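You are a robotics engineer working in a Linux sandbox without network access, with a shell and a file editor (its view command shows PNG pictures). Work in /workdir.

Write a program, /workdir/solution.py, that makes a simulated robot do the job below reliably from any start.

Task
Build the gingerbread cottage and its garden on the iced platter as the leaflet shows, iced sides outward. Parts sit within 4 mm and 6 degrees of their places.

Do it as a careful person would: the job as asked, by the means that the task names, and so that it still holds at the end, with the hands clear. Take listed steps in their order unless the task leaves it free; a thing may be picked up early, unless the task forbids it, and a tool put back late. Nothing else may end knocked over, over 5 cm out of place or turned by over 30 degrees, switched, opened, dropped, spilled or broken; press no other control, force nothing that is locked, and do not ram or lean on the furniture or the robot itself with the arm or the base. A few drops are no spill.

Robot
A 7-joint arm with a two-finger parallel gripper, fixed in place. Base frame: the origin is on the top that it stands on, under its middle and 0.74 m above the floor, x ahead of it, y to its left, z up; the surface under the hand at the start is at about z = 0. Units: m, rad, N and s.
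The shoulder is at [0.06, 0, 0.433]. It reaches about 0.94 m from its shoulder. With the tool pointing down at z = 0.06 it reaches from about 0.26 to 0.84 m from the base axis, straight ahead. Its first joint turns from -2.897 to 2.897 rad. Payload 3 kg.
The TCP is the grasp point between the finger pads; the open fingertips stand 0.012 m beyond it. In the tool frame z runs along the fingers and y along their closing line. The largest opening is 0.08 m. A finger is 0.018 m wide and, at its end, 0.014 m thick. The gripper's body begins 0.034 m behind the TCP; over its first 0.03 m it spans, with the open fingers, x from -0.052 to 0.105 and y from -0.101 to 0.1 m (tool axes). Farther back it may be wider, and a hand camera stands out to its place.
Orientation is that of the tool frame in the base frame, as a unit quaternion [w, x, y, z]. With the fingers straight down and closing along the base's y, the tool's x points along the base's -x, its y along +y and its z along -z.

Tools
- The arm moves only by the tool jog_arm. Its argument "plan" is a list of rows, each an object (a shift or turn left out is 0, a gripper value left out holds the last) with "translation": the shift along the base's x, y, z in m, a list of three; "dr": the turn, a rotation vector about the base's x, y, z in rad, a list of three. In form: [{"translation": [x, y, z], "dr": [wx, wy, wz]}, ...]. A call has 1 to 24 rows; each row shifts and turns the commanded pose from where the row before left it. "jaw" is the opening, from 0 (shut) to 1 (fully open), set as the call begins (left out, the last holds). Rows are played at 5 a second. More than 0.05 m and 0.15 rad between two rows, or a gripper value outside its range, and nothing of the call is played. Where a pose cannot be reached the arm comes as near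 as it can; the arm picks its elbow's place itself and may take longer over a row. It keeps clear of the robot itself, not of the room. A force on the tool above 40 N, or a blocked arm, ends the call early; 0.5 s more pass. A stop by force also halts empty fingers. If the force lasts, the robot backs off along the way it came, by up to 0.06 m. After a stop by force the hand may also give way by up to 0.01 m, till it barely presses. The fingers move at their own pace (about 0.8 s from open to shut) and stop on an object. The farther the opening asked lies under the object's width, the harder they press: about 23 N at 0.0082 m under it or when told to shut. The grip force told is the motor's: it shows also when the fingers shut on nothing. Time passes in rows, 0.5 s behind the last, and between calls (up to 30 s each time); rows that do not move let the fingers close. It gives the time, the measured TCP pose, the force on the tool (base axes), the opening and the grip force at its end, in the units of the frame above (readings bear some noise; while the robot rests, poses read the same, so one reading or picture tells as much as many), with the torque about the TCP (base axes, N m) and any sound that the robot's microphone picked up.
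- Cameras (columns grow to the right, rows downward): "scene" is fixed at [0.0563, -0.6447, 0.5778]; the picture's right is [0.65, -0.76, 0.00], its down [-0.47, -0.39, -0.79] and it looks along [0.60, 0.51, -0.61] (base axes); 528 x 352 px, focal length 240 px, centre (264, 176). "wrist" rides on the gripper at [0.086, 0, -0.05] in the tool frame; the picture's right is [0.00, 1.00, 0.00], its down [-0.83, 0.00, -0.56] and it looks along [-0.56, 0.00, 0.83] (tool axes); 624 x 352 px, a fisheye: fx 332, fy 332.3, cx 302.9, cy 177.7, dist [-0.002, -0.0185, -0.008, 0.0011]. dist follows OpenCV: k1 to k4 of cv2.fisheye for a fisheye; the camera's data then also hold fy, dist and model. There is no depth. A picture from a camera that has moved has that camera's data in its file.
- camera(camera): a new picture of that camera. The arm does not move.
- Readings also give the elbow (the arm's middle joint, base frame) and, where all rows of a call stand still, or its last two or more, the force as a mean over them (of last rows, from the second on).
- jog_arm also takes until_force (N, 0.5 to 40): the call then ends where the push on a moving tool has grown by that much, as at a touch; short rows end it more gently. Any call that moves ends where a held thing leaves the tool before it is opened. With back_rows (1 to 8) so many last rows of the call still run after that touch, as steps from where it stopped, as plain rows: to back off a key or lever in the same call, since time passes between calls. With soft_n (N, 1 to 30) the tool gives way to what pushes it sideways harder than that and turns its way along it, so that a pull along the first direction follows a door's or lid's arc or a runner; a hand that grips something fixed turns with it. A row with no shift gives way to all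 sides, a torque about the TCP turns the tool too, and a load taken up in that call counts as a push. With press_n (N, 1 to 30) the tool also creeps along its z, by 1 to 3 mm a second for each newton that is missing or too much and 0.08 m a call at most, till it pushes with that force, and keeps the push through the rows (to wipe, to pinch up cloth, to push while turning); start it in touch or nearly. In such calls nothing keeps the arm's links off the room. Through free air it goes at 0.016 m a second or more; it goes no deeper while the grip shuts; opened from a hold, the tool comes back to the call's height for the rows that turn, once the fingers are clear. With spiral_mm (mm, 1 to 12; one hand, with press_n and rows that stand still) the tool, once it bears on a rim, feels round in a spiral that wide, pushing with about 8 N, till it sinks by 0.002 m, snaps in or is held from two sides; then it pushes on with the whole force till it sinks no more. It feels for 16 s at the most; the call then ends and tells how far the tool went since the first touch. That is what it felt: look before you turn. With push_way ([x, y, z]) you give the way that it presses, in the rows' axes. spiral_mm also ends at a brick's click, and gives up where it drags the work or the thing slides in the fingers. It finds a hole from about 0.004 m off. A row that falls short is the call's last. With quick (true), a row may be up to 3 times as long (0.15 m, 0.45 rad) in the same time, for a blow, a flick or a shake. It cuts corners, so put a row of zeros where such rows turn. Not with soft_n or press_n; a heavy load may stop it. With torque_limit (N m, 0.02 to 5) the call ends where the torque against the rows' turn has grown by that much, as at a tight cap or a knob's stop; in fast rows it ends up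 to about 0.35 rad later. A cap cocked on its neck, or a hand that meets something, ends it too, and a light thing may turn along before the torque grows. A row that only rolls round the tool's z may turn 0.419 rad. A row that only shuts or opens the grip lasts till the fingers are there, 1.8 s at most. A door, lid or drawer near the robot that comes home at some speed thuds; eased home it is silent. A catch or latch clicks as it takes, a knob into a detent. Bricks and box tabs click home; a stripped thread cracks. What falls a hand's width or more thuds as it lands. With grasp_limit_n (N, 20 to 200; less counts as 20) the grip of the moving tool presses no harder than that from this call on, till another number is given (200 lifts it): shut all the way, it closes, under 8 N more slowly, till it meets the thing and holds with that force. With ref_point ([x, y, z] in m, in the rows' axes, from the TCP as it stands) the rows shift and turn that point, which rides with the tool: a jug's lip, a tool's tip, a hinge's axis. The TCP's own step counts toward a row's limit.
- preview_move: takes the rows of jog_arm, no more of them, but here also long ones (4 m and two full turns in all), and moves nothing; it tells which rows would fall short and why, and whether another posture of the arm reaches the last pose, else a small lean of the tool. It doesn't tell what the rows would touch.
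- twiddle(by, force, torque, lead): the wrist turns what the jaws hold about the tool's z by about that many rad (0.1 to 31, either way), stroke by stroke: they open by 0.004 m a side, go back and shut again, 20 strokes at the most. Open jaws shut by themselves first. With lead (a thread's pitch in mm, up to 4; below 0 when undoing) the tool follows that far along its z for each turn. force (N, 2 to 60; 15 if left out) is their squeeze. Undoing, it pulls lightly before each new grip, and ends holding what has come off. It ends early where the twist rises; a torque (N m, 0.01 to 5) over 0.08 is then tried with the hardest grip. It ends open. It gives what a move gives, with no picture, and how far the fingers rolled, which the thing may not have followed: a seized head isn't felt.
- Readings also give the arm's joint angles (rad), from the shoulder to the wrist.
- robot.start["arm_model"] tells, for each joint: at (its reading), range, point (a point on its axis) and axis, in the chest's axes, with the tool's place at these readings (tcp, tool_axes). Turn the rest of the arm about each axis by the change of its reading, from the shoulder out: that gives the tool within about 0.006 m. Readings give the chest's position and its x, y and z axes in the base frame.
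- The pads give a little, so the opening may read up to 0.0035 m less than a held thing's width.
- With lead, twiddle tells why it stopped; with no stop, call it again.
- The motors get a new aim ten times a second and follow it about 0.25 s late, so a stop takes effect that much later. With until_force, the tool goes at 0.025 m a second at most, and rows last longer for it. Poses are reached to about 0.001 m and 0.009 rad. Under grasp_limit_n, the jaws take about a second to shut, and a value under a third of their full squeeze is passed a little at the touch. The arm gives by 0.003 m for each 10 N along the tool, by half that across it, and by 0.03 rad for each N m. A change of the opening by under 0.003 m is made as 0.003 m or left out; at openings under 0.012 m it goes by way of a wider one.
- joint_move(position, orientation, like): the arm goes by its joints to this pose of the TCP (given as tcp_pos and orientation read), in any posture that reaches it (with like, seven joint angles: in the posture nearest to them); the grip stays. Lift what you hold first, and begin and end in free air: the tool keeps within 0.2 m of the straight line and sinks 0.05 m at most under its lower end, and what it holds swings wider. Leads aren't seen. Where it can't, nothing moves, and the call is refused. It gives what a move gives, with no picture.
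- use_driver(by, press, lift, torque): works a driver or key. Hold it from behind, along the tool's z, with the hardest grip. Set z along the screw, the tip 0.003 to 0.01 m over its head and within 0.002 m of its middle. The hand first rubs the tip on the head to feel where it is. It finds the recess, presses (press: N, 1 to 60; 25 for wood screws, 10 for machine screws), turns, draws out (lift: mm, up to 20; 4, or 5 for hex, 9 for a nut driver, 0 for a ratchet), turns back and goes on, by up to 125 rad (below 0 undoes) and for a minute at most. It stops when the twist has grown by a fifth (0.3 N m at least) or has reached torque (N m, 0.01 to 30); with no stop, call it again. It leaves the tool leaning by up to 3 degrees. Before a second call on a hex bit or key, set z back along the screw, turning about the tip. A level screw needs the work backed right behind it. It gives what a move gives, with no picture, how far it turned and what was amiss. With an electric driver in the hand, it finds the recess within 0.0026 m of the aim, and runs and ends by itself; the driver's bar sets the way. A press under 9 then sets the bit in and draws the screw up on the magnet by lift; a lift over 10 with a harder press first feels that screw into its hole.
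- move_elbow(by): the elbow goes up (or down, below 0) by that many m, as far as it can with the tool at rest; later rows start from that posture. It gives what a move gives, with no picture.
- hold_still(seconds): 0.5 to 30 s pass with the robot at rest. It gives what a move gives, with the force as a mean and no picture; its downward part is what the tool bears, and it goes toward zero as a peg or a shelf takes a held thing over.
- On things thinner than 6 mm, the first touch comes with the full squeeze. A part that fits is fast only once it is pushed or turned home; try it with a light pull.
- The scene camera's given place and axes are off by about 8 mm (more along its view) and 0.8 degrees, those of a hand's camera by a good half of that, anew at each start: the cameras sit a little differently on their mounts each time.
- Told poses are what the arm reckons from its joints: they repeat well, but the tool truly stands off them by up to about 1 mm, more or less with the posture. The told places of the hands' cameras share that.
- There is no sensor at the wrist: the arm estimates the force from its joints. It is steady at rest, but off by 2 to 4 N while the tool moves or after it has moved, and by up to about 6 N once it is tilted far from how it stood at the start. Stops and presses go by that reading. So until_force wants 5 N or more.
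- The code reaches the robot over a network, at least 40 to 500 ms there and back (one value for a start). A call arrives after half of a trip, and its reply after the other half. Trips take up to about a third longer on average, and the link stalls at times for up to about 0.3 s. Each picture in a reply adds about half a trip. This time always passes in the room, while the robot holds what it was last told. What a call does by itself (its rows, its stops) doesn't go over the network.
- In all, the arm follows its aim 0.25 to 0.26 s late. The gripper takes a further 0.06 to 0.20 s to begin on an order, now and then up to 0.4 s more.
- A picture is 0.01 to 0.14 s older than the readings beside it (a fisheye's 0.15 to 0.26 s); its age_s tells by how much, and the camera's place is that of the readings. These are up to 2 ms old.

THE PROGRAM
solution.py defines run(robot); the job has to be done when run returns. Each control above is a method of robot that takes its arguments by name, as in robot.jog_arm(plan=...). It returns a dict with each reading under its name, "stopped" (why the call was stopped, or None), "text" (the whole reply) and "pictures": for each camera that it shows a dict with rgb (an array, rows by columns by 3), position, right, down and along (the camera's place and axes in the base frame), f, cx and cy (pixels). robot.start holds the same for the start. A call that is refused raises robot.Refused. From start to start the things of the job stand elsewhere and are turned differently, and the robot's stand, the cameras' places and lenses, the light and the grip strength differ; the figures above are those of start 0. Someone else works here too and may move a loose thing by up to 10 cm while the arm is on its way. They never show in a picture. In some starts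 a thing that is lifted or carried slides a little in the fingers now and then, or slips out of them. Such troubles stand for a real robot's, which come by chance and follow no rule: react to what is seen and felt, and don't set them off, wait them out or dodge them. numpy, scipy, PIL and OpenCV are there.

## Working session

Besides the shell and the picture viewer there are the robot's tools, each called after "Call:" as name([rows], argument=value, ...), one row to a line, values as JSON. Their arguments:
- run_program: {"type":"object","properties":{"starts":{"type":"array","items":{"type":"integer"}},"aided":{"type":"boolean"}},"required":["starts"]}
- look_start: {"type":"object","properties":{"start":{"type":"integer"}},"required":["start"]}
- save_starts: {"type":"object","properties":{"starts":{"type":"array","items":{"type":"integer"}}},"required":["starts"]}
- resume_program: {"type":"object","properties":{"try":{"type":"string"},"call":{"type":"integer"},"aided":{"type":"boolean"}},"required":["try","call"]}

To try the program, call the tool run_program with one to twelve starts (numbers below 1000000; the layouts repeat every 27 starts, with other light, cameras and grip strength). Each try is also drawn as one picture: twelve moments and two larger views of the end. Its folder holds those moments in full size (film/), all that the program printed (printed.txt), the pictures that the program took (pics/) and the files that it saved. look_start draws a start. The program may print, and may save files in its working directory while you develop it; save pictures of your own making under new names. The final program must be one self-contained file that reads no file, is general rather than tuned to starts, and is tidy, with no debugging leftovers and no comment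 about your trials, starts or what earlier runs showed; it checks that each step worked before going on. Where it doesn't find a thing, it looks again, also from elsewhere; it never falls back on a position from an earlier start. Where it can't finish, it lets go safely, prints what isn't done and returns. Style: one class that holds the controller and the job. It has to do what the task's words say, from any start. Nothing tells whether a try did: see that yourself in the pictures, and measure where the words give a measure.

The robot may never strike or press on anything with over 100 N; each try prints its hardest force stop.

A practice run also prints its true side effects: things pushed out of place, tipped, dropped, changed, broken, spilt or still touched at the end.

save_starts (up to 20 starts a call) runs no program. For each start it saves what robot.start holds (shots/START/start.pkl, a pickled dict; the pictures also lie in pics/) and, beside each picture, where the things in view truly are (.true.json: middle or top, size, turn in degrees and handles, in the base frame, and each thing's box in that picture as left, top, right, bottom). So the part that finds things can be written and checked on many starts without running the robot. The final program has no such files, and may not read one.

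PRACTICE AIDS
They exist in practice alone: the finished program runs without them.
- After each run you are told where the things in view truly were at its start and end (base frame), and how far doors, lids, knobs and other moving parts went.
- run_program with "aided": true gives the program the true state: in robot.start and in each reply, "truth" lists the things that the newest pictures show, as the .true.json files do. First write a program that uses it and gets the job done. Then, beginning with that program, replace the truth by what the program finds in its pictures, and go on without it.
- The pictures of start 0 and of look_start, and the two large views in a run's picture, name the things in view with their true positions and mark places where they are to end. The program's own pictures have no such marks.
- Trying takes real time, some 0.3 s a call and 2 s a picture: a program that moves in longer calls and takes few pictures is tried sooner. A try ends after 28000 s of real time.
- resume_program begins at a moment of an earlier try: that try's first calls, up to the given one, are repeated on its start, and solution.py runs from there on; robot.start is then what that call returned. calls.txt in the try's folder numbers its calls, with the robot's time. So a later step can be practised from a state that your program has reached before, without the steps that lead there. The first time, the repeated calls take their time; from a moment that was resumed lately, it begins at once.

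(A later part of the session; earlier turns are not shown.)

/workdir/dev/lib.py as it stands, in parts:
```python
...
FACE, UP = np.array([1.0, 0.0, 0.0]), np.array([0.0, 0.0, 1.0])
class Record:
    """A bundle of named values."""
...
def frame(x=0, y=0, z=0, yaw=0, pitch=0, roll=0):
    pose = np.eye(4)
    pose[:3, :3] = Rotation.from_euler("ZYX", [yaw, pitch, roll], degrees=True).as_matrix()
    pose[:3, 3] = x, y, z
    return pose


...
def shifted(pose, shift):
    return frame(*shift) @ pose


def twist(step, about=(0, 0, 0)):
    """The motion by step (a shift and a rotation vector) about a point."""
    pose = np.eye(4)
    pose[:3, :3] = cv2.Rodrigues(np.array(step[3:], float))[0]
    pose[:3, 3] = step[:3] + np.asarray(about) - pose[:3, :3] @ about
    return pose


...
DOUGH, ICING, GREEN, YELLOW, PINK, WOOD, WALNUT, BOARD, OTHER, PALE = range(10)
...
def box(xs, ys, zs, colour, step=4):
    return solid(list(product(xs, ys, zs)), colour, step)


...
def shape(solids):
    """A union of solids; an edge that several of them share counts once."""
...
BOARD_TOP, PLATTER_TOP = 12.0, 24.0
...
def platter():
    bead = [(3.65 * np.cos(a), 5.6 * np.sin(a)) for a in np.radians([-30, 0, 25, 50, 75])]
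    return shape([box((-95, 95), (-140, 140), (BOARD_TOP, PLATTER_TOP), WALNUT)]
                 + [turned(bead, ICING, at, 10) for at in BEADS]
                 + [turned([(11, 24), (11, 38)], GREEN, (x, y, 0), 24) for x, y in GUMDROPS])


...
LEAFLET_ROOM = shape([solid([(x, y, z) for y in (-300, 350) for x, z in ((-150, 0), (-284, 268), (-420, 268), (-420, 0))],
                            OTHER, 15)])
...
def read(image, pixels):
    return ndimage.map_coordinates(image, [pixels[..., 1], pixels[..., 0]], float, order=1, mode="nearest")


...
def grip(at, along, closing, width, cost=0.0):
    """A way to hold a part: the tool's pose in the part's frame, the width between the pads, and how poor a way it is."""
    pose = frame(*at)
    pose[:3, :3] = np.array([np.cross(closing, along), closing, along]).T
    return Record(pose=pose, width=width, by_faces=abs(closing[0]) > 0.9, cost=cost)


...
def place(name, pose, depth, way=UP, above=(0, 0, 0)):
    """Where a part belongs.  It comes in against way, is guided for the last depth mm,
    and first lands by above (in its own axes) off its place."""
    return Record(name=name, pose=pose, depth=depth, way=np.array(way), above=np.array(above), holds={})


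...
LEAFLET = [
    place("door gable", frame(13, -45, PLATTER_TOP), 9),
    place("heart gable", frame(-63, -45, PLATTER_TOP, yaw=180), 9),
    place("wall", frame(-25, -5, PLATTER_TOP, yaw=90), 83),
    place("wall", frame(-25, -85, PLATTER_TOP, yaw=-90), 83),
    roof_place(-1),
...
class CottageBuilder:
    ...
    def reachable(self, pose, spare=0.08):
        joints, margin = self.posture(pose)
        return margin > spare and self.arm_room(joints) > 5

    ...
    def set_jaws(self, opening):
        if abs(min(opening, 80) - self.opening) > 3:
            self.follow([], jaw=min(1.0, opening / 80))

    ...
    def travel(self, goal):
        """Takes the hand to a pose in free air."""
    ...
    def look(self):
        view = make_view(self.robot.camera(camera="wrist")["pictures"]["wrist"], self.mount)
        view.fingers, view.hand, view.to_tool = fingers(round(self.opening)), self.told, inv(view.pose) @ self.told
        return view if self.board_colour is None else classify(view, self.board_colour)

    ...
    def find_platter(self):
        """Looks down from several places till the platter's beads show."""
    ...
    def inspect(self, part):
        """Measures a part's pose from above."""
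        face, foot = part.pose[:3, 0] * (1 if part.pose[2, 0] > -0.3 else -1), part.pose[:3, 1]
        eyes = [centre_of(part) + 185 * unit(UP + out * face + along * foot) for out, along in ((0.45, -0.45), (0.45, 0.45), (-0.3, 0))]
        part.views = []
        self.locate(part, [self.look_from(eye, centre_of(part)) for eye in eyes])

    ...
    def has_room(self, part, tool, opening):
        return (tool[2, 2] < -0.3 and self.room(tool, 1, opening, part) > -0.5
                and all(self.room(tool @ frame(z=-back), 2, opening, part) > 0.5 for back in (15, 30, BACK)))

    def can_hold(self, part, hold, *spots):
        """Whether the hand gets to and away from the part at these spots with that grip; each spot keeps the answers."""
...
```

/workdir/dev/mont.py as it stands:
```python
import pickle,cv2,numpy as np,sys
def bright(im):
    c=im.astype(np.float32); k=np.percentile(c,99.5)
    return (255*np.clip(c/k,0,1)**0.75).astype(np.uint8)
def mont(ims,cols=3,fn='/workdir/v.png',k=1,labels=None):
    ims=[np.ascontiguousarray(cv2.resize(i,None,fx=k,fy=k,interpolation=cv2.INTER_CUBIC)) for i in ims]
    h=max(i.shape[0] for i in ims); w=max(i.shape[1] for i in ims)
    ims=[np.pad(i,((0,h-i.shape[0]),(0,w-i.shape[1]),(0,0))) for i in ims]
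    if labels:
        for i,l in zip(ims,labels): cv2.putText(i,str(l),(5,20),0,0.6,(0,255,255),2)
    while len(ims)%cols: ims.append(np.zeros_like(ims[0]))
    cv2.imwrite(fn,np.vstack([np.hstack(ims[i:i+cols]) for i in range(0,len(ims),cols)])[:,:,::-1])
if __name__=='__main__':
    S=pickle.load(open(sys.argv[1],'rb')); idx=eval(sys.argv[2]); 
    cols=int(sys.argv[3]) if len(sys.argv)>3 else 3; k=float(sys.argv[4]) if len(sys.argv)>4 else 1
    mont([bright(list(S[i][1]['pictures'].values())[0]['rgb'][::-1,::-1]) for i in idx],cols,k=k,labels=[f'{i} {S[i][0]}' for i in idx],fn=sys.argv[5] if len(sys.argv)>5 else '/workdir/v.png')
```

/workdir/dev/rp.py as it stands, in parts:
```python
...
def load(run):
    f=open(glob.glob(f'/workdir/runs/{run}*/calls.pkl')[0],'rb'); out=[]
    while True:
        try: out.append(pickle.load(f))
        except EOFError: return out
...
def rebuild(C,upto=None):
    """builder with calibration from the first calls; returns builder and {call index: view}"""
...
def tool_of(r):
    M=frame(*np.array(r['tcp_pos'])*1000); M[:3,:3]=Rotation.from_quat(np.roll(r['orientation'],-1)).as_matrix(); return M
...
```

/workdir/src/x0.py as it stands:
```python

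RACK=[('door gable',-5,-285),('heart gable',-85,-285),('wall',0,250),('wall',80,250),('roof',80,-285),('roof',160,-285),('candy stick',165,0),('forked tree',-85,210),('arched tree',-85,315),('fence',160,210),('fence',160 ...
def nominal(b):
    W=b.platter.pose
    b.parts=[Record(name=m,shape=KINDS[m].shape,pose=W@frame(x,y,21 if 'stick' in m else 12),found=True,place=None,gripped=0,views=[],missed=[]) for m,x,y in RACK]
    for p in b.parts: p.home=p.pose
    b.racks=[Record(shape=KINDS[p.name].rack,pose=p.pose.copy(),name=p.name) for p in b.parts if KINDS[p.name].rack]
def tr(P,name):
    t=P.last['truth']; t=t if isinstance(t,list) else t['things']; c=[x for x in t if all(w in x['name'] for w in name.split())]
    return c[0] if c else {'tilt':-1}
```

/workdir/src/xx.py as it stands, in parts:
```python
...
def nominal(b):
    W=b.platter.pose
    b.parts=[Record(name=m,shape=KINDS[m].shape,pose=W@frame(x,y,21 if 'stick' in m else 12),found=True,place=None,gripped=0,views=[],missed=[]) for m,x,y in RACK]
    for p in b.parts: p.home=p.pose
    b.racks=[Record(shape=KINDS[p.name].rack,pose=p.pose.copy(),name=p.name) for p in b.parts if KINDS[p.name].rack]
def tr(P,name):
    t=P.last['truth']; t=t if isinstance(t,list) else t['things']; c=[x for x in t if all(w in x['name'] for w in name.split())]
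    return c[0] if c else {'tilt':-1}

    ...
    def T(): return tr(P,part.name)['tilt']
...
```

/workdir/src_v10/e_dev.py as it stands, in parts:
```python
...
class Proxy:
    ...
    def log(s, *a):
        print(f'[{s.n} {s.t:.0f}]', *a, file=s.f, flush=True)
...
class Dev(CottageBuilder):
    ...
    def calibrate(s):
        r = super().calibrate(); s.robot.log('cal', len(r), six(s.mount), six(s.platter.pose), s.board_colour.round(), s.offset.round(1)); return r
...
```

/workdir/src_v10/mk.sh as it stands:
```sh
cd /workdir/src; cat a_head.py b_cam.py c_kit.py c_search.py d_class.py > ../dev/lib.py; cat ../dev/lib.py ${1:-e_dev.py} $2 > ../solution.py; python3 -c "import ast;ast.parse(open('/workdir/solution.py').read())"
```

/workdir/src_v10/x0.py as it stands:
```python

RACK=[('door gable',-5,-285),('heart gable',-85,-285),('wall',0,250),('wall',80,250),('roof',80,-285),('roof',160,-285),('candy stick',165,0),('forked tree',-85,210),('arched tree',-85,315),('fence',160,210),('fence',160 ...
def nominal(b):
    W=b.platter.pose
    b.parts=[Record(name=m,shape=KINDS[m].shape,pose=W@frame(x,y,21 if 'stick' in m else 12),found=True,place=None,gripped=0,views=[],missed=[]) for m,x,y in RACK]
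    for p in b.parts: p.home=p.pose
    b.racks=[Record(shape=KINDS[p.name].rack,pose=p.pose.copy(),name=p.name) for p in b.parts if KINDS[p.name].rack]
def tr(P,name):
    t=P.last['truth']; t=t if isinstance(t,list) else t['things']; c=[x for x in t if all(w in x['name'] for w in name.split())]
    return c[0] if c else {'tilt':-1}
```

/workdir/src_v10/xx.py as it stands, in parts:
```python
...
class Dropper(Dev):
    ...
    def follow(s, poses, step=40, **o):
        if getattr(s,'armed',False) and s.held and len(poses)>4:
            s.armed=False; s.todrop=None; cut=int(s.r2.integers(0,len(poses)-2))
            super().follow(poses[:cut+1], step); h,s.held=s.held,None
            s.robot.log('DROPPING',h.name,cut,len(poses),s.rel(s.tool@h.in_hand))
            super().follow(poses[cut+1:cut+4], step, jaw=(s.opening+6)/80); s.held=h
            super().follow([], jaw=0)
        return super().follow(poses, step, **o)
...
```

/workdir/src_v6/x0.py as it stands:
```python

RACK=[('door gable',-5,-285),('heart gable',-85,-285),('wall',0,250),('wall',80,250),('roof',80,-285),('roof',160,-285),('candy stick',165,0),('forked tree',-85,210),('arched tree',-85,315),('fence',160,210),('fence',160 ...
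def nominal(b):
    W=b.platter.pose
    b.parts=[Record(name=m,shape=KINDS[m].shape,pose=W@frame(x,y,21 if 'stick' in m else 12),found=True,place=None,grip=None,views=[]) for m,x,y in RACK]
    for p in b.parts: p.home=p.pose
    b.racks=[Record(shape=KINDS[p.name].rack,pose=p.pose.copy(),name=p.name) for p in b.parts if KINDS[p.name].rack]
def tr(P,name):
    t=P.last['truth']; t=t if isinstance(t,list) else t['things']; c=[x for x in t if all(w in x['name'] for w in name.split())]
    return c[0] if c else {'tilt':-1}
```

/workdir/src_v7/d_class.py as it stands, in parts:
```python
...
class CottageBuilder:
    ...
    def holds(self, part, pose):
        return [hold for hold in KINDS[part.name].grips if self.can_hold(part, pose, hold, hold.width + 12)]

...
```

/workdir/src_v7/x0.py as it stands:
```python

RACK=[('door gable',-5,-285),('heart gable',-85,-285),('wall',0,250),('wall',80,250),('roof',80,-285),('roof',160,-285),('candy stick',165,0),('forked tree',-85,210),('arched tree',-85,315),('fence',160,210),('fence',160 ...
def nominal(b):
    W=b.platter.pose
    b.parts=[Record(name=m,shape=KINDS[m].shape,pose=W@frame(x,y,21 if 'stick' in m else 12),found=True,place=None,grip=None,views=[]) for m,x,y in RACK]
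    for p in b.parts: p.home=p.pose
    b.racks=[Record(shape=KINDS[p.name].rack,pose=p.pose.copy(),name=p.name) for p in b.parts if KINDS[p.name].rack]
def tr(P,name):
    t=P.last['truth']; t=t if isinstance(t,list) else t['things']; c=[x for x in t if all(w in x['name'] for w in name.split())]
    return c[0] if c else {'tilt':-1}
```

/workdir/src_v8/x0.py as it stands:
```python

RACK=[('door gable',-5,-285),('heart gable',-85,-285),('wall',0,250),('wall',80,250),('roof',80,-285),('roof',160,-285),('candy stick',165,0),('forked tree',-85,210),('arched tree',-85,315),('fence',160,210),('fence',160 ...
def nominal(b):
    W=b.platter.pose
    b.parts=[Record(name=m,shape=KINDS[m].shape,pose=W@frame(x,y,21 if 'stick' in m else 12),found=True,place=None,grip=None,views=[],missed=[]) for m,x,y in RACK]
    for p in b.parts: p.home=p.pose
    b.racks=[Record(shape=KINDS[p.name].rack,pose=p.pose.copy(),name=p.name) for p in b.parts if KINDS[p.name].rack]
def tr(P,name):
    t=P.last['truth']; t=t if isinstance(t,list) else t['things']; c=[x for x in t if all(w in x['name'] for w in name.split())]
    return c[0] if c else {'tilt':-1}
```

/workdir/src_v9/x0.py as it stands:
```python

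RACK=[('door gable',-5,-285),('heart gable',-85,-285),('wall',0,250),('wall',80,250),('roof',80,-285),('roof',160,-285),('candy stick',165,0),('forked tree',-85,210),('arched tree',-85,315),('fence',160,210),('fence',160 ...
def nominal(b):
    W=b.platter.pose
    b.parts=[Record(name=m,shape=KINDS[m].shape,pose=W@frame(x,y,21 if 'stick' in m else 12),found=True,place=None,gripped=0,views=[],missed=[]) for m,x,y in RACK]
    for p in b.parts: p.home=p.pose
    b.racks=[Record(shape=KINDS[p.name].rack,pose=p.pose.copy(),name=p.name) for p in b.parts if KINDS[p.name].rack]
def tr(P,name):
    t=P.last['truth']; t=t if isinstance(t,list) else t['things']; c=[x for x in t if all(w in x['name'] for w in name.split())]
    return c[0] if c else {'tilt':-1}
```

```bash
cd /workdir; cat > src/x16.py <<'E'

def run(robot):
    np.set_printoptions(suppress=True, linewidth=200); P = Proxy(robot); b = Dev(P)
    b.find_platter(); b.calibrate(); nominal(b)
    for k,want in ((11,90),(12,0)):
        part=b.parts[k]; here=place(part.name,part.pose,0); holds=[]
        for lean in (62,55):
            for head in sorted(range(0,360,30),key=lambda a:abs((a-want+90)%180-90)):
                for side in (1,-1):
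                    d=np.array([np.cos(np.radians(head)),np.sin(np.radians(head)),0]); along=d*np.sin(np.radians(lean))-UP*np.cos(np.radians(lean))
                    holds.append(grip(np.array([0,0,27])-along*8,along,side*np.cross(UP,d),5))
        hold=next((h for h in holds if b.can_hold(part,h,here)),None)
        if hold is None: P.log('none'); continue
        P.log('hold',hold.pose[:3,2].round(2))
        b.inspect(part)
        tool=part.pose@hold.pose; b.set_jaws(20); b.travel(tool@frame(z=-45)); b.follow([tool],5,until_force=10); out=[]
        for n in range(4):
            b.follow([],jaw=0,grasp_limit_n=20); out.append(f"{b.opening:.1f}/{b.squeeze:.0f} {tr(P,part.name)['size']} {tr(P,part.name)['tilt']}")
            if n==0: b.look()
            b.follow([],jaw=20/80)
        P.log('STICK',*out); b.follow([tool@frame(z=-45)],8)
E
cat src/x0.py src/x16.py > src/xx.py; sh src/mk.sh e_dev.py xx.py
```

```text
(no output)
```

Call:
run_program(starts=[302,319], aided=true)

```text
start 302: the program ran to its end; ended at 40 s after 21 calls; force stops 0; side effects: none; picture: runs/049_start302/film.png
truly, at the start (base frame, m): gingerbread door gable middle [0.293, -0.294, 0.071], turned 45.0 degrees; gingerbread heart gable middle [0.237, -0.237, 0.071], turned 45.0 degrees; gingerbread wall middle [0.675, 0.081, 0.045], turned 45.0 degrees; gingerbread wall middle [0.732, 0.025, 0.045], turned 45.0 degrees; gingerbread roof middle [0.353, -0.354, 0.053], turned 45.0 degrees; gingerbread roof middle [0.41, -0.41, 0.053], turned 45.0 degrees; striped candy stick middle [0.615, -0.212, 0.027], turned 134.0 degrees; forked gingerbread tree middle [0.587, 0.113, 0.056], turned 45.0 degrees; arched gingerbread tree middle [0.661, 0.187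, 0.056], turned 45.0 degrees; gingerbread fence middle [0.76, -0.06, 0.031], turned 45.0 degrees; gingerbread fence middle [0.834, 0.014, 0.031], turned 45.0 degrees; yellow flower lollipop middle [0.753, 0.159, 0.046], turned 45.0 degrees; iced platter middle [0.498, -0.096, 0.025], turned 45.0 degrees; green pastry board middle [0.527, -0.124, 0.014], turned 45.0 degrees; gingerbread cottage leaflet middle [0.349, 0.106, 0.133], turned 47.0 degrees
truly, at the end (base frame, m): gingerbread door gable middle [0.293, -0.294, 0.071], turned 45.0 degrees; gingerbread heart gable middle [0.237, -0.237, 0.071], turned 45.0 degrees; gingerbread wall middle [0.675, 0.081, 0.045], turned 45.0 degrees; gingerbread wall middle [0.732, 0.025, 0.045], turned 45.0 degrees; gingerbread roof middle [0.353, -0.354, 0.053], turned 45.0 degrees; gingerbread roof middle [0.41, -0.41, 0.053], turned 45.0 degrees; striped candy stick middle [0.615, -0.212, 0.027], turned 134.0 degrees; forked gingerbread tree middle [0.587, 0.113, 0.056], turned 45.0 degrees; arched gingerbread tree middle [0.661, 0.187, 0.056], turned 45.0 degrees; gingerbread fence middle [0.76, -0.06, 0.031], turned 45.0 degrees; gingerbread fence middle [0.834, 0.014, 0.031], turned 45.0 degrees; yellow flower lollipop middle [0.753, 0.159, 0.046], turned 45.0 degrees; pink flower lollipop middle [0.81, 0.102, 0.046], turned 45.0 degrees; green pastry board middle [0.527, -0.124, 0.014], turned 45.0 degrees; iced platter middle [0.498, -0.096, 0.025], turned 45.0 degrees; gingerbread cottage leaflet middle [0.349, 0.106, 0.133], turned 47.0 degrees

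start 319: the program ran to its end; ended at 34 s after 21 calls; force stops 0; side effects: none; picture: runs/049_start319/film.png
truly, at the start (base frame, m): gingerbread door gable middle [0.465, -0.05, 0.071], turned 90.0 degrees; gingerbread heart gable middle [0.385, -0.05, 0.071], turned 90.0 degrees; gingerbread wall middle [0.47, 0.485, 0.045], turned 90.0 degrees; gingerbread wall middle [0.55, 0.485, 0.045], turned 90.0 degrees; gingerbread roof middle [0.55, -0.05, 0.053], turned 90.0 degrees; gingerbread roof middle [0.63, -0.05, 0.053], turned 90.0 degrees; striped candy stick middle [0.635, 0.235, 0.027], turned 179.0 degrees; forked gingerbread tree middle [0.385, 0.445, 0.056], turned 90.0 degrees; arched gingerbread tree middle [0.385, 0.55, 0.056], turned 90.0 degrees; gingerbread fence middle [0.63, 0.445, 0.031], turned 90.0 degrees; gingerbread fence middle [0.63, 0.55, 0.031], turned 90.0 degrees; yellow flower lollipop middle [0.47, 0.595, 0.046], turned 90.0 degrees; pink flower lollipop middle [0.55, 0.595, 0.046], turned 90.0 degrees; iced platter middle [0.47, 0.235, 0.025], turned 90.0 degrees; green pastry board middle [0.51, 0.235, 0.014], turned 90.0 degrees; gingerbread cottage leaflet middle [0.222, 0.248, 0.133], turned 91.0 degrees
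truly, at the end (base frame, m): gingerbread door gable middle [0.465, -0.05, 0.071], turned 90.0 degrees; gingerbread heart gable middle [0.385, -0.05, 0.071], turned 90.0 degrees; gingerbread wall middle [0.47, 0.485, 0.045], turned 90.0 degrees; gingerbread wall middle [0.55, 0.485, 0.045], turned 90.0 degrees; gingerbread roof middle [0.55, -0.05, 0.053], turned 90.0 degrees; gingerbread roof middle [0.63, -0.05, 0.053], turned 90.0 degrees; striped candy stick middle [0.635, 0.235, 0.027], turned 179.0 degrees; forked gingerbread tree middle [0.385, 0.445, 0.056], turned 90.0 degrees; arched gingerbread tree middle [0.385, 0.55, 0.056], turned 90.0 degrees; gingerbread fence middle [0.63, 0.445, 0.031], turned 90.0 degrees; yellow flower lollipop middle [0.47, 0.595, 0.046], turned 90.0 degrees; pink flower lollipop middle [0.55, 0.595, 0.046], turned 90.0 degrees; green pastry board middle [0.51, 0.235, 0.014], turned 90.0 degrees; iced platter middle [0.47, 0.235, 0.025], turned 90.0 degrees; gingerbread cottage leaflet middle [0.222, 0.248, 0.133], turned 91.0 degrees
```

```bash
cd /workdir; for d in runs/049*; do echo $d; cat $d/log.txt | cut -c1-250; done
```

```text
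runs/049_start302
[21 40] cal 5 [-2.7 -0.5 -6.6  0.3 -0.1  0.1] [498.3 -95.2  -0.1  -0.   -0.  -45. ] [80. 84. 65.] [-0.5  0.4  0.4]
[21 40] none
[21 40] none
runs/049_start319
[21 34] cal 5 [ 2.7  2.   3.4 -0.2 -0.2 -0. ] [470.  235.8  -0.   -0.   -0.    0.1] [63. 73. 61.] [-0.1  0.9 -0.1]
[21 34] none
[21 34] none
```

```bash
cd /workdir/dev; export OMP_NUM_THREADS=1; cat > t83.py <<'E'
from rp import *
for run in ('049_start302','049_start319'):
    C=load(run); b=rebuild(C)
    for n,ks in ((11,(11,12)),(13,(11,12))):
      nominal(b,n)
      for k in ks:
        part=b.parts[k]; out=[]
        for lean in (62,55,45):
            s=''
            for head in range(0,360,30):
                best='.'
                for side in (1,-1):
                    d=np.array([np.cos(np.radians(head)),np.sin(np.radians(head)),0]); along=d*np.sin(np.radians(lean))-UP*np.cos(np.radians(lean))
                    h=grip(np.array([0,0,29])-along*8,along,side*np.cross(UP,d),5); T=part.pose@h.pose
                    a=b.has_room(part,T,14); r=b.reachable(T) and b.reachable(T@frame(z=-45),.05)
                    best=max(best,'Y' if a and r else 'R' if r else 'C' if a else '.')
                s+=best
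            out.append(s)
        print(run,n,k,out)
E
python3 t83.py
```

```text
049_start302 11 11 ['.RCRRR...CCC', 'RRCYRR...CCC', 'RYCYRR...CCY']
049_start302 11 12 ['RR.RY.CCCC..', 'RRRYYCCCCC.R', 'RRRYYCCCCC.R']
049_start302 13 11 ['R.RRRRYC.RRR', 'R.RRRRYCRRRR', 'R.RRRRYYRRRR']
049_start302 13 12 ['R.RRRRYCCYRR', 'R.RRRRYCCYRR', 'RRRRRRRYYYRR']
049_start319 11 11 ['.RCRR....CCC', 'RRCYR....CCC', 'YYCYRR...CCY']
049_start319 11 12 ['RR.RY.CCCC..', 'RRRYYCCCCC..', 'RRRYYCCCCC.R']
049_start319 13 11 ['R.RRRRCC.RRR', 'R.RRRRYC.RRR', 'R.RRRRYYRRRR']
049_start319 13 12 ['R.RRRRCCCYRR', 'R.RRRRYCCYRR', 'RRRRRRRYYYRR']
```

```bash
cd /workdir; sed -i 's/np.array(\[0,0,27\])/np.array([0,0,29])/' src/x16.py; cat src/x0.py src/x16.py > src/xx.py; sh src/mk.sh e_dev.py xx.py
```

```text
(no output)
```

Call:
run_program(starts=[302,319], aided=true)

```text
start 302: the program ran to its end; ended at 40 s after 21 calls; force stops 0; side effects: none; picture: runs/050_start302/film.png
truly, at the start (base frame, m): gingerbread door gable middle [0.293, -0.294, 0.071], turned 45.0 degrees; gingerbread heart gable middle [0.237, -0.237, 0.071], turned 45.0 degrees; gingerbread wall middle [0.675, 0.081, 0.045], turned 45.0 degrees; gingerbread wall middle [0.732, 0.025, 0.045], turned 45.0 degrees; gingerbread roof middle [0.353, -0.354, 0.053], turned 45.0 degrees; gingerbread roof middle [0.41, -0.41, 0.053], turned 45.0 degrees; striped candy stick middle [0.615, -0.212, 0.027], turned 134.0 degrees; forked gingerbread tree middle [0.587, 0.113, 0.056], turned 45.0 degrees; arched gingerbread tree middle [0.661, 0.187, 0.056], turned 45.0 degrees; gingerbread fence middle [0.76, -0.06, 0.031], turned 45.0 degrees; gingerbread fence middle [0.834, 0.014,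 0.031], turned 45.0 degrees; yellow flower lollipop middle [0.753, 0.159, 0.046], turned 45.0 degrees; iced platter middle [0.498, -0.096, 0.025], turned 45.0 degrees; green pastry board middle [0.527, -0.124, 0.014], turned 45.0 degrees; gingerbread cottage leaflet middle [0.349, 0.106, 0.133], turned 47.0 degrees
truly, at the end (base frame, m): gingerbread door gable middle [0.293, -0.294, 0.071], turned 45.0 degrees; gingerbread heart gable middle [0.237, -0.237, 0.071], turned 45.0 degrees; gingerbread wall middle [0.675, 0.081, 0.045], turned 45.0 degrees; gingerbread wall middle [0.732, 0.025, 0.045], turned 45.0 degrees; gingerbread roof middle [0.353, -0.354, 0.053], turned 45.0 degrees; gingerbread roof middle [0.41, -0.41, 0.053], turned 45.0 degrees; striped candy stick middle [0.615, -0.212, 0.027], turned 134.0 degrees; forked gingerbread tree middle [0.587, 0.113, 0.056], turned 45.0 degrees; arched gingerbread tree middle [0.661, 0.187, 0.056], turned 45.0 degrees; gingerbread fence middle [0.76, -0.06, 0.031], turned 45.0 degrees; gingerbread fence middle [0.834, 0.014, 0.031], turned 45.0 degrees; yellow flower lollipop middle [0.753, 0.159, 0.046], turned 45.0 degrees; pink flower lollipop middle [0.81, 0.102, 0.046], turned 45.0 degrees; green pastry board middle [0.527, -0.124, 0.014], turned 45.0 degrees; iced platter middle [0.498, -0.096, 0.025], turned 45.0 degrees; gingerbread cottage leaflet middle [0.349, 0.106, 0.133], turned 47.0 degrees

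start 319: the program ran to its end; ended at 34 s after 21 calls; force stops 0; side effects: none; picture: runs/050_start319/film.png
truly, at the start (base frame, m): gingerbread door gable middle [0.465, -0.05, 0.071], turned 90.0 degrees; gingerbread heart gable middle [0.385, -0.05, 0.071], turned 90.0 degrees; gingerbread wall middle [0.47, 0.485, 0.045], turned 90.0 degrees; gingerbread wall middle [0.55, 0.485, 0.045], turned 90.0 degrees; gingerbread roof middle [0.55, -0.05, 0.053], turned 90.0 degrees; gingerbread roof middle [0.63, -0.05, 0.053], turned 90.0 degrees; striped candy stick middle [0.635, 0.235, 0.027], turned 179.0 degrees; forked gingerbread tree middle [0.385, 0.445, 0.056], turned 90.0 degrees; arched gingerbread tree middle [0.385, 0.55, 0.056], turned 90.0 degrees; gingerbread fence middle [0.63, 0.445, 0.031], turned 90.0 degrees; gingerbread fence middle [0.63, 0.55, 0.031], turned 90.0 degrees; yellow flower lollipop middle [0.47, 0.595, 0.046], turned 90.0 degrees; pink flower lollipop middle [0.55, 0.595, 0.046], turned 90.0 degrees; iced platter middle [0.47, 0.235, 0.025], turned 90.0 degrees; green pastry board middle [0.51, 0.235, 0.014], turned 90.0 degrees; gingerbread cottage leaflet middle [0.222, 0.248, 0.133], turned 91.0 degrees
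truly, at the end (base frame, m): gingerbread door gable middle [0.465, -0.05, 0.071], turned 90.0 degrees; gingerbread heart gable middle [0.385, -0.05, 0.071], turned 90.0 degrees; gingerbread wall middle [0.47, 0.485, 0.045], turned 90.0 degrees; gingerbread wall middle [0.55, 0.485, 0.045], turned 90.0 degrees; gingerbread roof middle [0.55, -0.05, 0.053], turned 90.0 degrees; gingerbread roof middle [0.63, -0.05, 0.053], turned 90.0 degrees; striped candy stick middle [0.635, 0.235, 0.027], turned 179.0 degrees; forked gingerbread tree middle [0.385, 0.445, 0.056], turned 90.0 degrees; arched gingerbread tree middle [0.385, 0.55, 0.056], turned 90.0 degrees; gingerbread fence middle [0.63, 0.445, 0.031], turned 90.0 degrees; yellow flower lollipop middle [0.47, 0.595, 0.046], turned 90.0 degrees; pink flower lollipop middle [0.55, 0.595, 0.046], turned 90.0 degrees; green pastry board middle [0.51, 0.235, 0.014], turned 90.0 degrees; iced platter middle [0.47, 0.235, 0.025], turned 90.0 degrees; gingerbread cottage leaflet middle [0.222, 0.248, 0.133], turned 91.0 degrees
```

```bash
cd /workdir; for d in runs/050*; do echo $d; cat $d/log.txt | cut -c1-250; done
```

```text
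runs/050_start302
[21 39] cal 5 [-2.8  0.1 -6.9  0.4 -0.1  0.1] [498.1 -95.1  -0.1  -0.   -0.  -45. ] [81. 85. 65.] [-0.7  0.4 -0.1]
[21 39] none
[21 39] none
runs/050_start319
[21 34] cal 5 [ 2.7  2.   3.4 -0.2 -0.2 -0. ] [470.  235.6  -0.   -0.   -0.    0.1] [63. 74. 62.] [-0.1  0.8 -0.2]
[21 34] none
[21 34] none
```

```bash
cd /workdir; grep -n "0,0,2" src/x16.py solution.py | cut -c1-150; cd dev; export OMP_NUM_THREADS=1; cat > t84.py <<'E'
from rp import *
C=load('050_start319'); b=rebuild(C); nominal(b,0)
for k in (11,12):
    part=b.parts[k]
    for lean in (55,45):
      for head in range(0,360,30):
        for side in (1,-1):
            d=np.array([np.cos(np.radians(head)),np.sin(np.radians(head)),0]); along=d*np.sin(np.radians(lean))-UP*np.cos(np.radians(lean))
            h=grip(np.array([0,0,29])-along*8,along,side*np.cross(UP,d),5); T=part.pose@h.pose
            if b.has_room(part,T,14): print(k,lean,head,side,b.reachable(T))
E
python3 t84.py | tr '\n' ';'
```

```text
src/x16.py:11:                    holds.append(grip(np.array([0,0,29])-along*8,along,side*np.cross(UP,d),5))
solution.py:1603:                    holds.append(grip(np.array([0,0,29])-along*8,along,side*np.cross(UP,d),5))
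11 55 270 -1 False;11 45 270 -1 False;12 55 240 -1 False;12 55 270 -1 False;12 45 180 -1 False;12 45 210 -1 False;12 45 240 -1 False;12 45 270 -1 False;
```

```bash
cd /workdir; grep -n "plan yellow\|plan fence" runs/042_start302/log.txt runs/042_start319/log.txt | cut -c1-120; head -5 runs/042_start302/calls.txt | cut -c1-200; wc -l runs/042_start302/calls.txt; tail -3 runs/042_start302/log.txt | cut -c1-200
python3 - <<'E'
import re
s=open('/workdir/src/x0.py').read()
if 'def built' not in s:
    s+='''def built(b,n):
    nominal(b); W=b.platter.pose
    for p,tg in zip(b.parts[:n],LEAFLET): p.pose=W@tg.pose; p.place=tg
'''
open('/workdir/src/x0.py','w').write(s)
s=open('/workdir/src/x16.py').read().replace('nominal(b)','built(b,11)')
open('/workdir/src/x16.py','w').write(s)
E
cat src/x0.py src/x16.py > src/xx.py; sh src/mk.sh e_dev.py xx.py
```

```text
runs/042_start302/log.txt:58:[320 638] plan fence grip [ 0. 22. 33.] [ 0.   -0.47 -0.88] [1. 0. 0.] goal [73.  5. 24.  0
runs/042_start302/log.txt:63:[349 693] plan fence grip [ 0. 22. 33.] [ 0.   -0.47 -0.88] [1. 0. 0.] goal [ 73. -95.  24.
runs/042_start302/log.txt:68:[380 752] plan yellow lollipop grip [ 0.  0. 57.] [ 0.  0. -1.] [1. 0. 0.] goal [60. 75. 24
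runs/042_start302/log.txt:72:[416 823] plan yellow lollipop grip [-0.  0. 70.] [ 0.  0. -1.] [1. 0. 0.] goal [60. 75. 24
runs/042_start319/log.txt:63:[329 648] plan fence grip [ 0. 22. 33.] [ 0.   -0.47 -0.88] [1. 0. 0.] goal [73.  5. 24.  0
runs/042_start319/log.txt:68:[358 703] plan fence grip [ 0. 22. 33.] [ 0.   -0.47 -0.88] [1. 0. 0.] goal [ 73. -95.  24.
runs/042_start319/log.txt:73:[389 760] plan yellow lollipop grip [ 0.  0. 57.] [ 0.  0. -1.] [1. 0. 0.] goal [60. 75. 24
runs/042_start319/log.txt:77:[423 824] plan yellow lollipop grip [ 0.  0. 57.] [ 0.  0. -1.] [1. 0. 0.] goal [60. 75. 24
1 1.4 s jog_arm
2 6.8 s jog_arm
3 6.9 s camera
4 12.3 s jog_arm
5 12.4 s camera
641 runs/042_start302/calls.txt
[628 1204]  meas yellow lollipop [60.4 75.6 24.  -0.   0.  -2. ] d [ 0. -0.  0.  0. -0.  0.] 93 0.55 arm [0.2 0.3 0.1] true [61. 76. 58.] y45.0 t0
[640 1222]  meas pink lollipop [ 40.  118.   24.   -3.    0.3  -1.9] d [ 0.  0.  0.  0.  0. -0.] 85 0.5 arm [ 0.5 -0.5  0.7] true [ 41. 120.  58.] y45.0 t2
[641 1228] end 1455
```

Call:
resume_program(try="042_start302", call=380, aided=true)

```text
start 302: the program crashed; ended at 860 s after 57 calls; force stops 1, the hardest at 186 N; side effects: none; picture: runs/051_start302/film.png
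truly, at the start (base frame, m): gingerbread door gable middle [0.293, -0.294, 0.071], turned 45.0 degrees; gingerbread heart gable middle [0.237, -0.237, 0.071], turned 45.0 degrees; gingerbread wall middle [0.675, 0.081, 0.045], turned 45.0 degrees; gingerbread wall middle [0.732, 0.025, 0.045], turned 45.0 degrees; gingerbread roof middle [0.353, -0.354, 0.053], turned 45.0 degrees; gingerbread roof middle [0.41, -0.41, 0.053], turned 45.0 degrees; striped candy stick middle [0.615, -0.212, 0.027], turned 134.0 degrees; forked gingerbread tree middle [0.587, 0.113, 0.056], turned 45.0 degrees; arched gingerbread tree middle [0.661, 0.187, 0.056], turned 45.0 degrees; gingerbread fence middle [0.76, -0.06, 0.031], turned 45.0 degrees; gingerbread fence middle [0.834, 0.014, 0.031], turned 45.0 degrees; yellow flower lollipop middle [0.753, 0.159, 0.046], turned 45.0 degrees; iced platter middle [0.498, -0.096, 0.025], turned 45.0 degrees; green pastry board middle [0.527, -0.124, 0.014], turned 45.0 degrees; gingerbread cottage leaflet middle [0.349, 0.106, 0.133], turned 47.0 degrees
truly, at the end (base frame, m): gingerbread door gable middle [0.477, -0.138, 0.083], turned 45.0 degrees; gingerbread heart gable middle [0.422, -0.083, 0.083], turned -135.0 degrees; gingerbread wall middle [0.478, -0.082, 0.057], turned 135.0 degrees; gingerbread wall middle [0.421, -0.139, 0.057], turned -45.0 degrees; gingerbread roof middle [0.428, -0.134, 0.115], turned -45.0 degrees; gingerbread roof middle [0.474, -0.09, 0.115], turned 135.0 degrees; striped candy stick middle [0.452, -0.113, 0.149], turned 45.0 degrees; forked gingerbread tree middle [0.541, 0.004, 0.068], turned -135.0 degrees; arched gingerbread tree middle [0.541, 0.003, 0.068], turned 135.0 degrees; gingerbread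 fence middle [0.554, -0.145, 0.043], turned -135.0 degrees; gingerbread fence middle [0.483, -0.214, 0.043], turned 45.0 degrees; yellow flower lollipop middle [0.753, 0.159, 0.046], turned 45.0 degrees; pink flower lollipop middle [0.81, 0.102, 0.046], turned 45.0 degrees; green pastry board middle [0.527, -0.124, 0.014], turned 45.0 degrees; iced platter middle [0.499, -0.096, 0.025], turned 45.0 degrees; gingerbread cottage leaflet middle [0.349, 0.106, 0.133], turned 47.0 degrees
Traceback (most recent call last):
  File "solution.py", line 1599, in run
    b.find_platter(); b.calibrate(); built(b,11)
                      ~~~~~~~~~~~^^
  File "solution.py", line 1541, in calibrate
    r = super().calibrate(); s.robot.log('cal', len(r), six(s.mount), six(s.platter.pose), s.board_colour.round(), s.offset.round(1)); return r
  File "solution.py", line 1000, in calibrate
    raise Stuck("the platter was not seen well enough")
<run_path>.Stuck: the platter was not seen well enough
```

```bash
cd /workdir; for d in runs/051*; do echo $d; cat $d/log.txt | cut -c1-250; done
```

```text
runs/051_start302
[48 848] STOP jog_arm stopped in row 3: the force on the tool passed its limit at 186 N (the readings are from after the stop); the commanded pose is no [1.2, -0.1, 1.6] []
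```

```bash
cd /workdir/dev; export OMP_NUM_THREADS=1; python3 - <<'E'
from rp import *
C=load('051_start302')
for i,(n,k,r) in enumerate(C):
    if isinstance(r,str): print(i,n,'REF',r[:80]); continue
    if n=='camera' or 'tcp_pos' not in r: continue
    T=tool_of(r); print(i,n,len(k.get('plan',[])),T[:3,3].round(),T[:3,2].round(2),np.round(r['elbow'],2),(r.get('stopped') or '')[:50])
E
```

```text
0 start 0 [ 533. -203.  134.] [-0.57 -0.23 -0.79] [ 0.31 -0.08  0.63] 
1 jog_arm 8 [ 532. -203.  400.] [-0.56 -0.23 -0.79] [ 0.21 -0.04  0.72] 
2 joint_move 0 [493.  88. 420.] [-0.41 -0.08 -0.91] [0.13 0.02 0.75] 
3 jog_arm 2 [492.  85. 420.] [-0.42 -0.07 -0.91] [0.13 0.02 0.75] 
5 joint_move 0 [353. 354. 420.] [-0.3  -0.3  -0.91] [0.12 0.06 0.75] 
6 jog_arm 2 [354. 354. 420.] [-0.3  -0.3  -0.91] [0.12 0.06 0.75] 
8 jog_arm 24 [414.  20. 420.] [-0.42 -0.03 -0.91] [0.04 0.01 0.76] 
9 jog_arm 17 [ 455. -212.  420.] [-0.38  0.18 -0.91] [ 0.13 -0.04  0.75] 
11 joint_move 0 [ 86. 493. 420.] [-0.07 -0.42 -0.91] [0.07 0.12 0.74] 
12 jog_arm 2 [ 88. 492. 420.] [-0.07 -0.42 -0.9 ] [0.07 0.12 0.74] 
14 joint_move 0 [ 250. -434.  420.] [-0.21  0.37 -0.91] [ 0.1  -0.09  0.74] 
15 jog_arm 2 [ 250. -433.  420.] [-0.21  0.37 -0.91] [ 0.1  -0.09  0.74] 
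17 joint_move 0 [383.  68. 420.] [-0.41 -0.08 -0.91] [ 0.02 -0.    0.76] 
18 jog_arm 2 [374.  65. 420.] [-0.42 -0.07 -0.9 ] [ 0.01 -0.    0.76] 
20 jog_arm 18 [268. 269. 420.] [-0.3  -0.29 -0.91] [0.01 0.   0.76] 
22 joint_move 0 [ 347. -163.  420.] [-0.38  0.18 -0.91] [0.02 0.01 0.76] 
23 jog_arm 2 [ 344. -160.  420.] [-0.38  0.18 -0.91] [0.02 0.02 0.76] 
25 joint_move 0 [ 66. 375. 420.] [-0.07 -0.42 -0.91] [0.05 0.01 0.76] 
26 jog_arm 2 [ 66. 374. 420.] [-0.08 -0.41 -0.91] [0.05 0.   0.76] 
28 joint_move 0 [ 190. -329.  420.] [-0.21  0.37 -0.91] [0.05 0.01 0.76] 
29 jog_arm 2 [ 190. -329.  420.] [-0.21  0.37 -0.91] [0.05 0.01 0.76] 
31 joint_move 0 [611. 107. 420.] [-0.42 -0.07 -0.91] [0.24 0.03 0.7 ] 
32 jog_arm 2 [611. 108. 420.] [-0.42 -0.08 -0.91] [0.24 0.03 0.7 ] 
34 jog_arm 24 [451. 413. 420.] [-0.31 -0.29 -0.91] [0.21 0.12 0.7 ] 
35 jog_arm 3 [438. 439. 420.] [-0.29 -0.3  -0.91] [0.21 0.13 0.69] 
37 joint_move 0 [ 562. -261.  420.] [-0.38  0.18 -0.91] [ 0.23 -0.08  0.7 ] 
38 jog_arm 2 [ 561. -263.  421.] [-0.38  0.18 -0.91] [ 0.23 -0.08  0.7 ] 
40 jog_arm 19 [507. -98. 210.] [-0.23  0.22 -0.95] [ 0.22 -0.04  0.72] 
42 jog_arm 3 [507. -98. 230.] [-0.23  0.22 -0.95] [ 0.2  -0.04  0.72] 
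43 joint_move 0 [572. -93. 230.] [ 0.08  0.08 -0.99] [0.23 0.08 0.7 ] 
44 jog_arm 6 [526. -86. 160.] [ 0.07  0.07 -0.99] [0.25 0.09 0.68] 
46 jog_arm 7 [571. -94. 230.] [ 0.07  0.07 -0.99] [0.23 0.08 0.7 ] 
47 joint_move 0 [ 476. -138.  230.] [ 0.07  0.07 -1.  ] [ 0.16 -0.03  0.74] 
48 jog_arm 3 [ 476. -139.  166.] [ 0.07  0.07 -0.99] [ 0.22 -0.04  0.72] stopped in row 3: the force on the tool passed its
50 jog_arm 3 [ 475. -139.  230.] [ 0.07  0.07 -0.99] [ 0.16 -0.03  0.74] 
51 joint_move 0 [506. -96. 230.] [ 0.23 -0.23 -0.94] [ 0.17 -0.03  0.74] 
52 jog_arm 3 [506. -96. 161.] [ 0.23 -0.23 -0.94] [ 0.24 -0.05  0.7 ] 
54 jog_arm 4 [506. -96. 230.] [ 0.23 -0.23 -0.94] [ 0.17 -0.03  0.74] 
55 joint_move 0 [ 560. -150.  230.] [-0.14  0.13 -0.98] [ 0.22 -0.07  0.71] 
56 jog_arm 3 [ 560. -150.  153.] [-0.13  0.13 -0.98] [ 0.26 -0.09  0.67] 
```

```bash
cd /workdir; grep -h " cal " runs/042_start302/log.txt runs/042_start319/log.txt; cat >> src/x0.py <<'E'
def preset(b,mount,plat,colour,offset):
    b.mount=twist(np.r_[mount[:3],np.radians(mount[3:])]); W=twist(np.r_[plat[:3],np.radians(plat[3:])])
    b.platter=Record(shape=platter(),pose=W); b.board_colour=np.array(colour,float); b.offset=np.array(offset,float)
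    b.furniture=[b.platter,Record(shape=shape([box((-120,200),(-390,390),(0,BOARD_TOP),BOARD,8)]),pose=W),Record(shape=shape([box((-600,210),(-600,600),(-40,0),OTHER,50)]),pose=W)]
    b.leaflet=Record(shape=LEAFLET_ROOM,pose=W); b.aim=b.told=shifted(b.told,b.offset)
E
```

```text
[21 39] cal 5 [-2.6 -0.4 -6.8  0.2 -0.1  0.1] [498.  -95.1  -0.   -0.   -0.  -45. ] [81. 85. 65.] [-0.6  0.3 -0. ]
[21 34] cal 5 [ 2.7  2.   3.2 -0.2 -0.2  0.1] [470.  235.5   0.   -0.   -0.    0. ] [63. 73. 61.] [-0.1  0.8 -0.1]
```

```bash
cd /workdir; sed -i 's/b.find_platter(); b.calibrate(); built(b,11)/preset(b,[-2.6,-0.4,-6.8,0.2,-0.1,0.1],[498.,-95.1,0,0,0,-45.],[81,85,65],[-0.6,0.3,0]); built(b,11)/' src/x16.py; cat src/x0.py src/x16.py > src/xx.py; sh src/mk.sh e_dev.py xx.py
```

```text
(no output)
```

Call:
resume_program(try="042_start302", call=380, aided=true)

```text
start 302: the program ran to its end; ended at 850 s after 53 calls; force stops 0; side effects: gc flower0 broken; gc flower1 broken; picture: runs/052_start302/film.png
truly, at the start (base frame, m): gingerbread door gable middle [0.293, -0.294, 0.071], turned 45.0 degrees; gingerbread heart gable middle [0.237, -0.237, 0.071], turned 45.0 degrees; gingerbread wall middle [0.675, 0.081, 0.045], turned 45.0 degrees; gingerbread wall middle [0.732, 0.025, 0.045], turned 45.0 degrees; gingerbread roof middle [0.353, -0.354, 0.053], turned 45.0 degrees; gingerbread roof middle [0.41, -0.41, 0.053], turned 45.0 degrees; striped candy stick middle [0.615, -0.212, 0.027], turned 134.0 degrees; forked gingerbread tree middle [0.587, 0.113, 0.056], turned 45.0 degrees; arched gingerbread tree middle [0.661, 0.187, 0.056], turned 45.0 degrees; gingerbread fence middle [0.76, -0.06, 0.031], turned 45.0 degrees;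 gingerbread fence middle [0.834, 0.014, 0.031], turned 45.0 degrees; yellow flower lollipop middle [0.753, 0.159, 0.046], turned 45.0 degrees; iced platter middle [0.498, -0.096, 0.025], turned 45.0 degrees; green pastry board middle [0.527, -0.124, 0.014], turned 45.0 degrees; gingerbread cottage leaflet middle [0.349, 0.106, 0.133], turned 47.0 degrees
truly, at the end (base frame, m): gingerbread door gable middle [0.476, -0.137, 0.083], turned 45.0 degrees; gingerbread heart gable middle [0.422, -0.084, 0.083], turned -135.0 degrees; gingerbread wall middle [0.478, -0.082, 0.057], turned 135.0 degrees; gingerbread wall middle [0.421, -0.139, 0.057], turned -45.0 degrees; gingerbread roof middle [0.427, -0.133, 0.115], turned -45.0 degrees; striped candy stick middle [0.45, -0.111, 0.149], turned 45.0 degrees; forked gingerbread tree middle [0.541, 0.004, 0.068], turned -135.0 degrees; arched gingerbread tree middle [0.541, 0.003, 0.068], turned 135.0 degrees; gingerbread fence middle [0.554, -0.145, 0.043], turned -135.0 degrees; gingerbread fence middle [0.483, -0.214, 0.043], turned 45.0 degrees; yellow flower lollipop middle [0.756, 0.16, 0.046], turned 57.0 degrees; pink flower lollipop middle [0.81, 0.106, 0.046], turned 47.0 degrees; green pastry board middle [0.527, -0.124, 0.014], turned 45.0 degrees; iced platter middle [0.499, -0.096, 0.025], turned 45.0 degrees; gingerbread cottage leaflet middle [0.349, 0.106, 0.133], turned 47.0 degrees
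```

```bash
cd /workdir; for d in runs/052*; do echo $d; cat $d/log.txt | cut -c1-250; done
```

```text
runs/052_start302
[0 0] hold [ 0.    0.82 -0.57]
[12 770]  meas yellow lollipop [  0.2 359.9  12.   -0.    0.    0.5] d [ 0.2 -0.1  0.  -0.   0.   0.5] 135 0.81 arm [-0.4 -0.  -0.6] true [  1. 360.  46.] y45.0 t0
[26 798] STICK 1.6/22 [0.026, 0.008, 0.068] 2 1.8/22 [0.026, 0.008, 0.068] 2 1.8/22 [0.026, 0.008, 0.068] 4 1.8/22 [0.026, 0.008, 0.068] 4
[27 800] hold [-0.44  0.76 -0.47]
[39 819]  meas pink lollipop [ 80.8 359.7  12.    0.    0.    0.2] d [ 0.8 -0.3  0.   0.   0.   0.2] 123 0.74 arm [ 0.2 -0.1 -0. ] true [ 81. 360.  46.] y45.0 t0
[52 848] STICK 2.2/21 [0.026, 0.008, 0.068] 0 1.6/23 [0.026, 0.008, 0.068] 6 1.6/22 [0.026, 0.008, 0.068] 6 1.6/22 [0.026, 0.008, 0.068] 8
```

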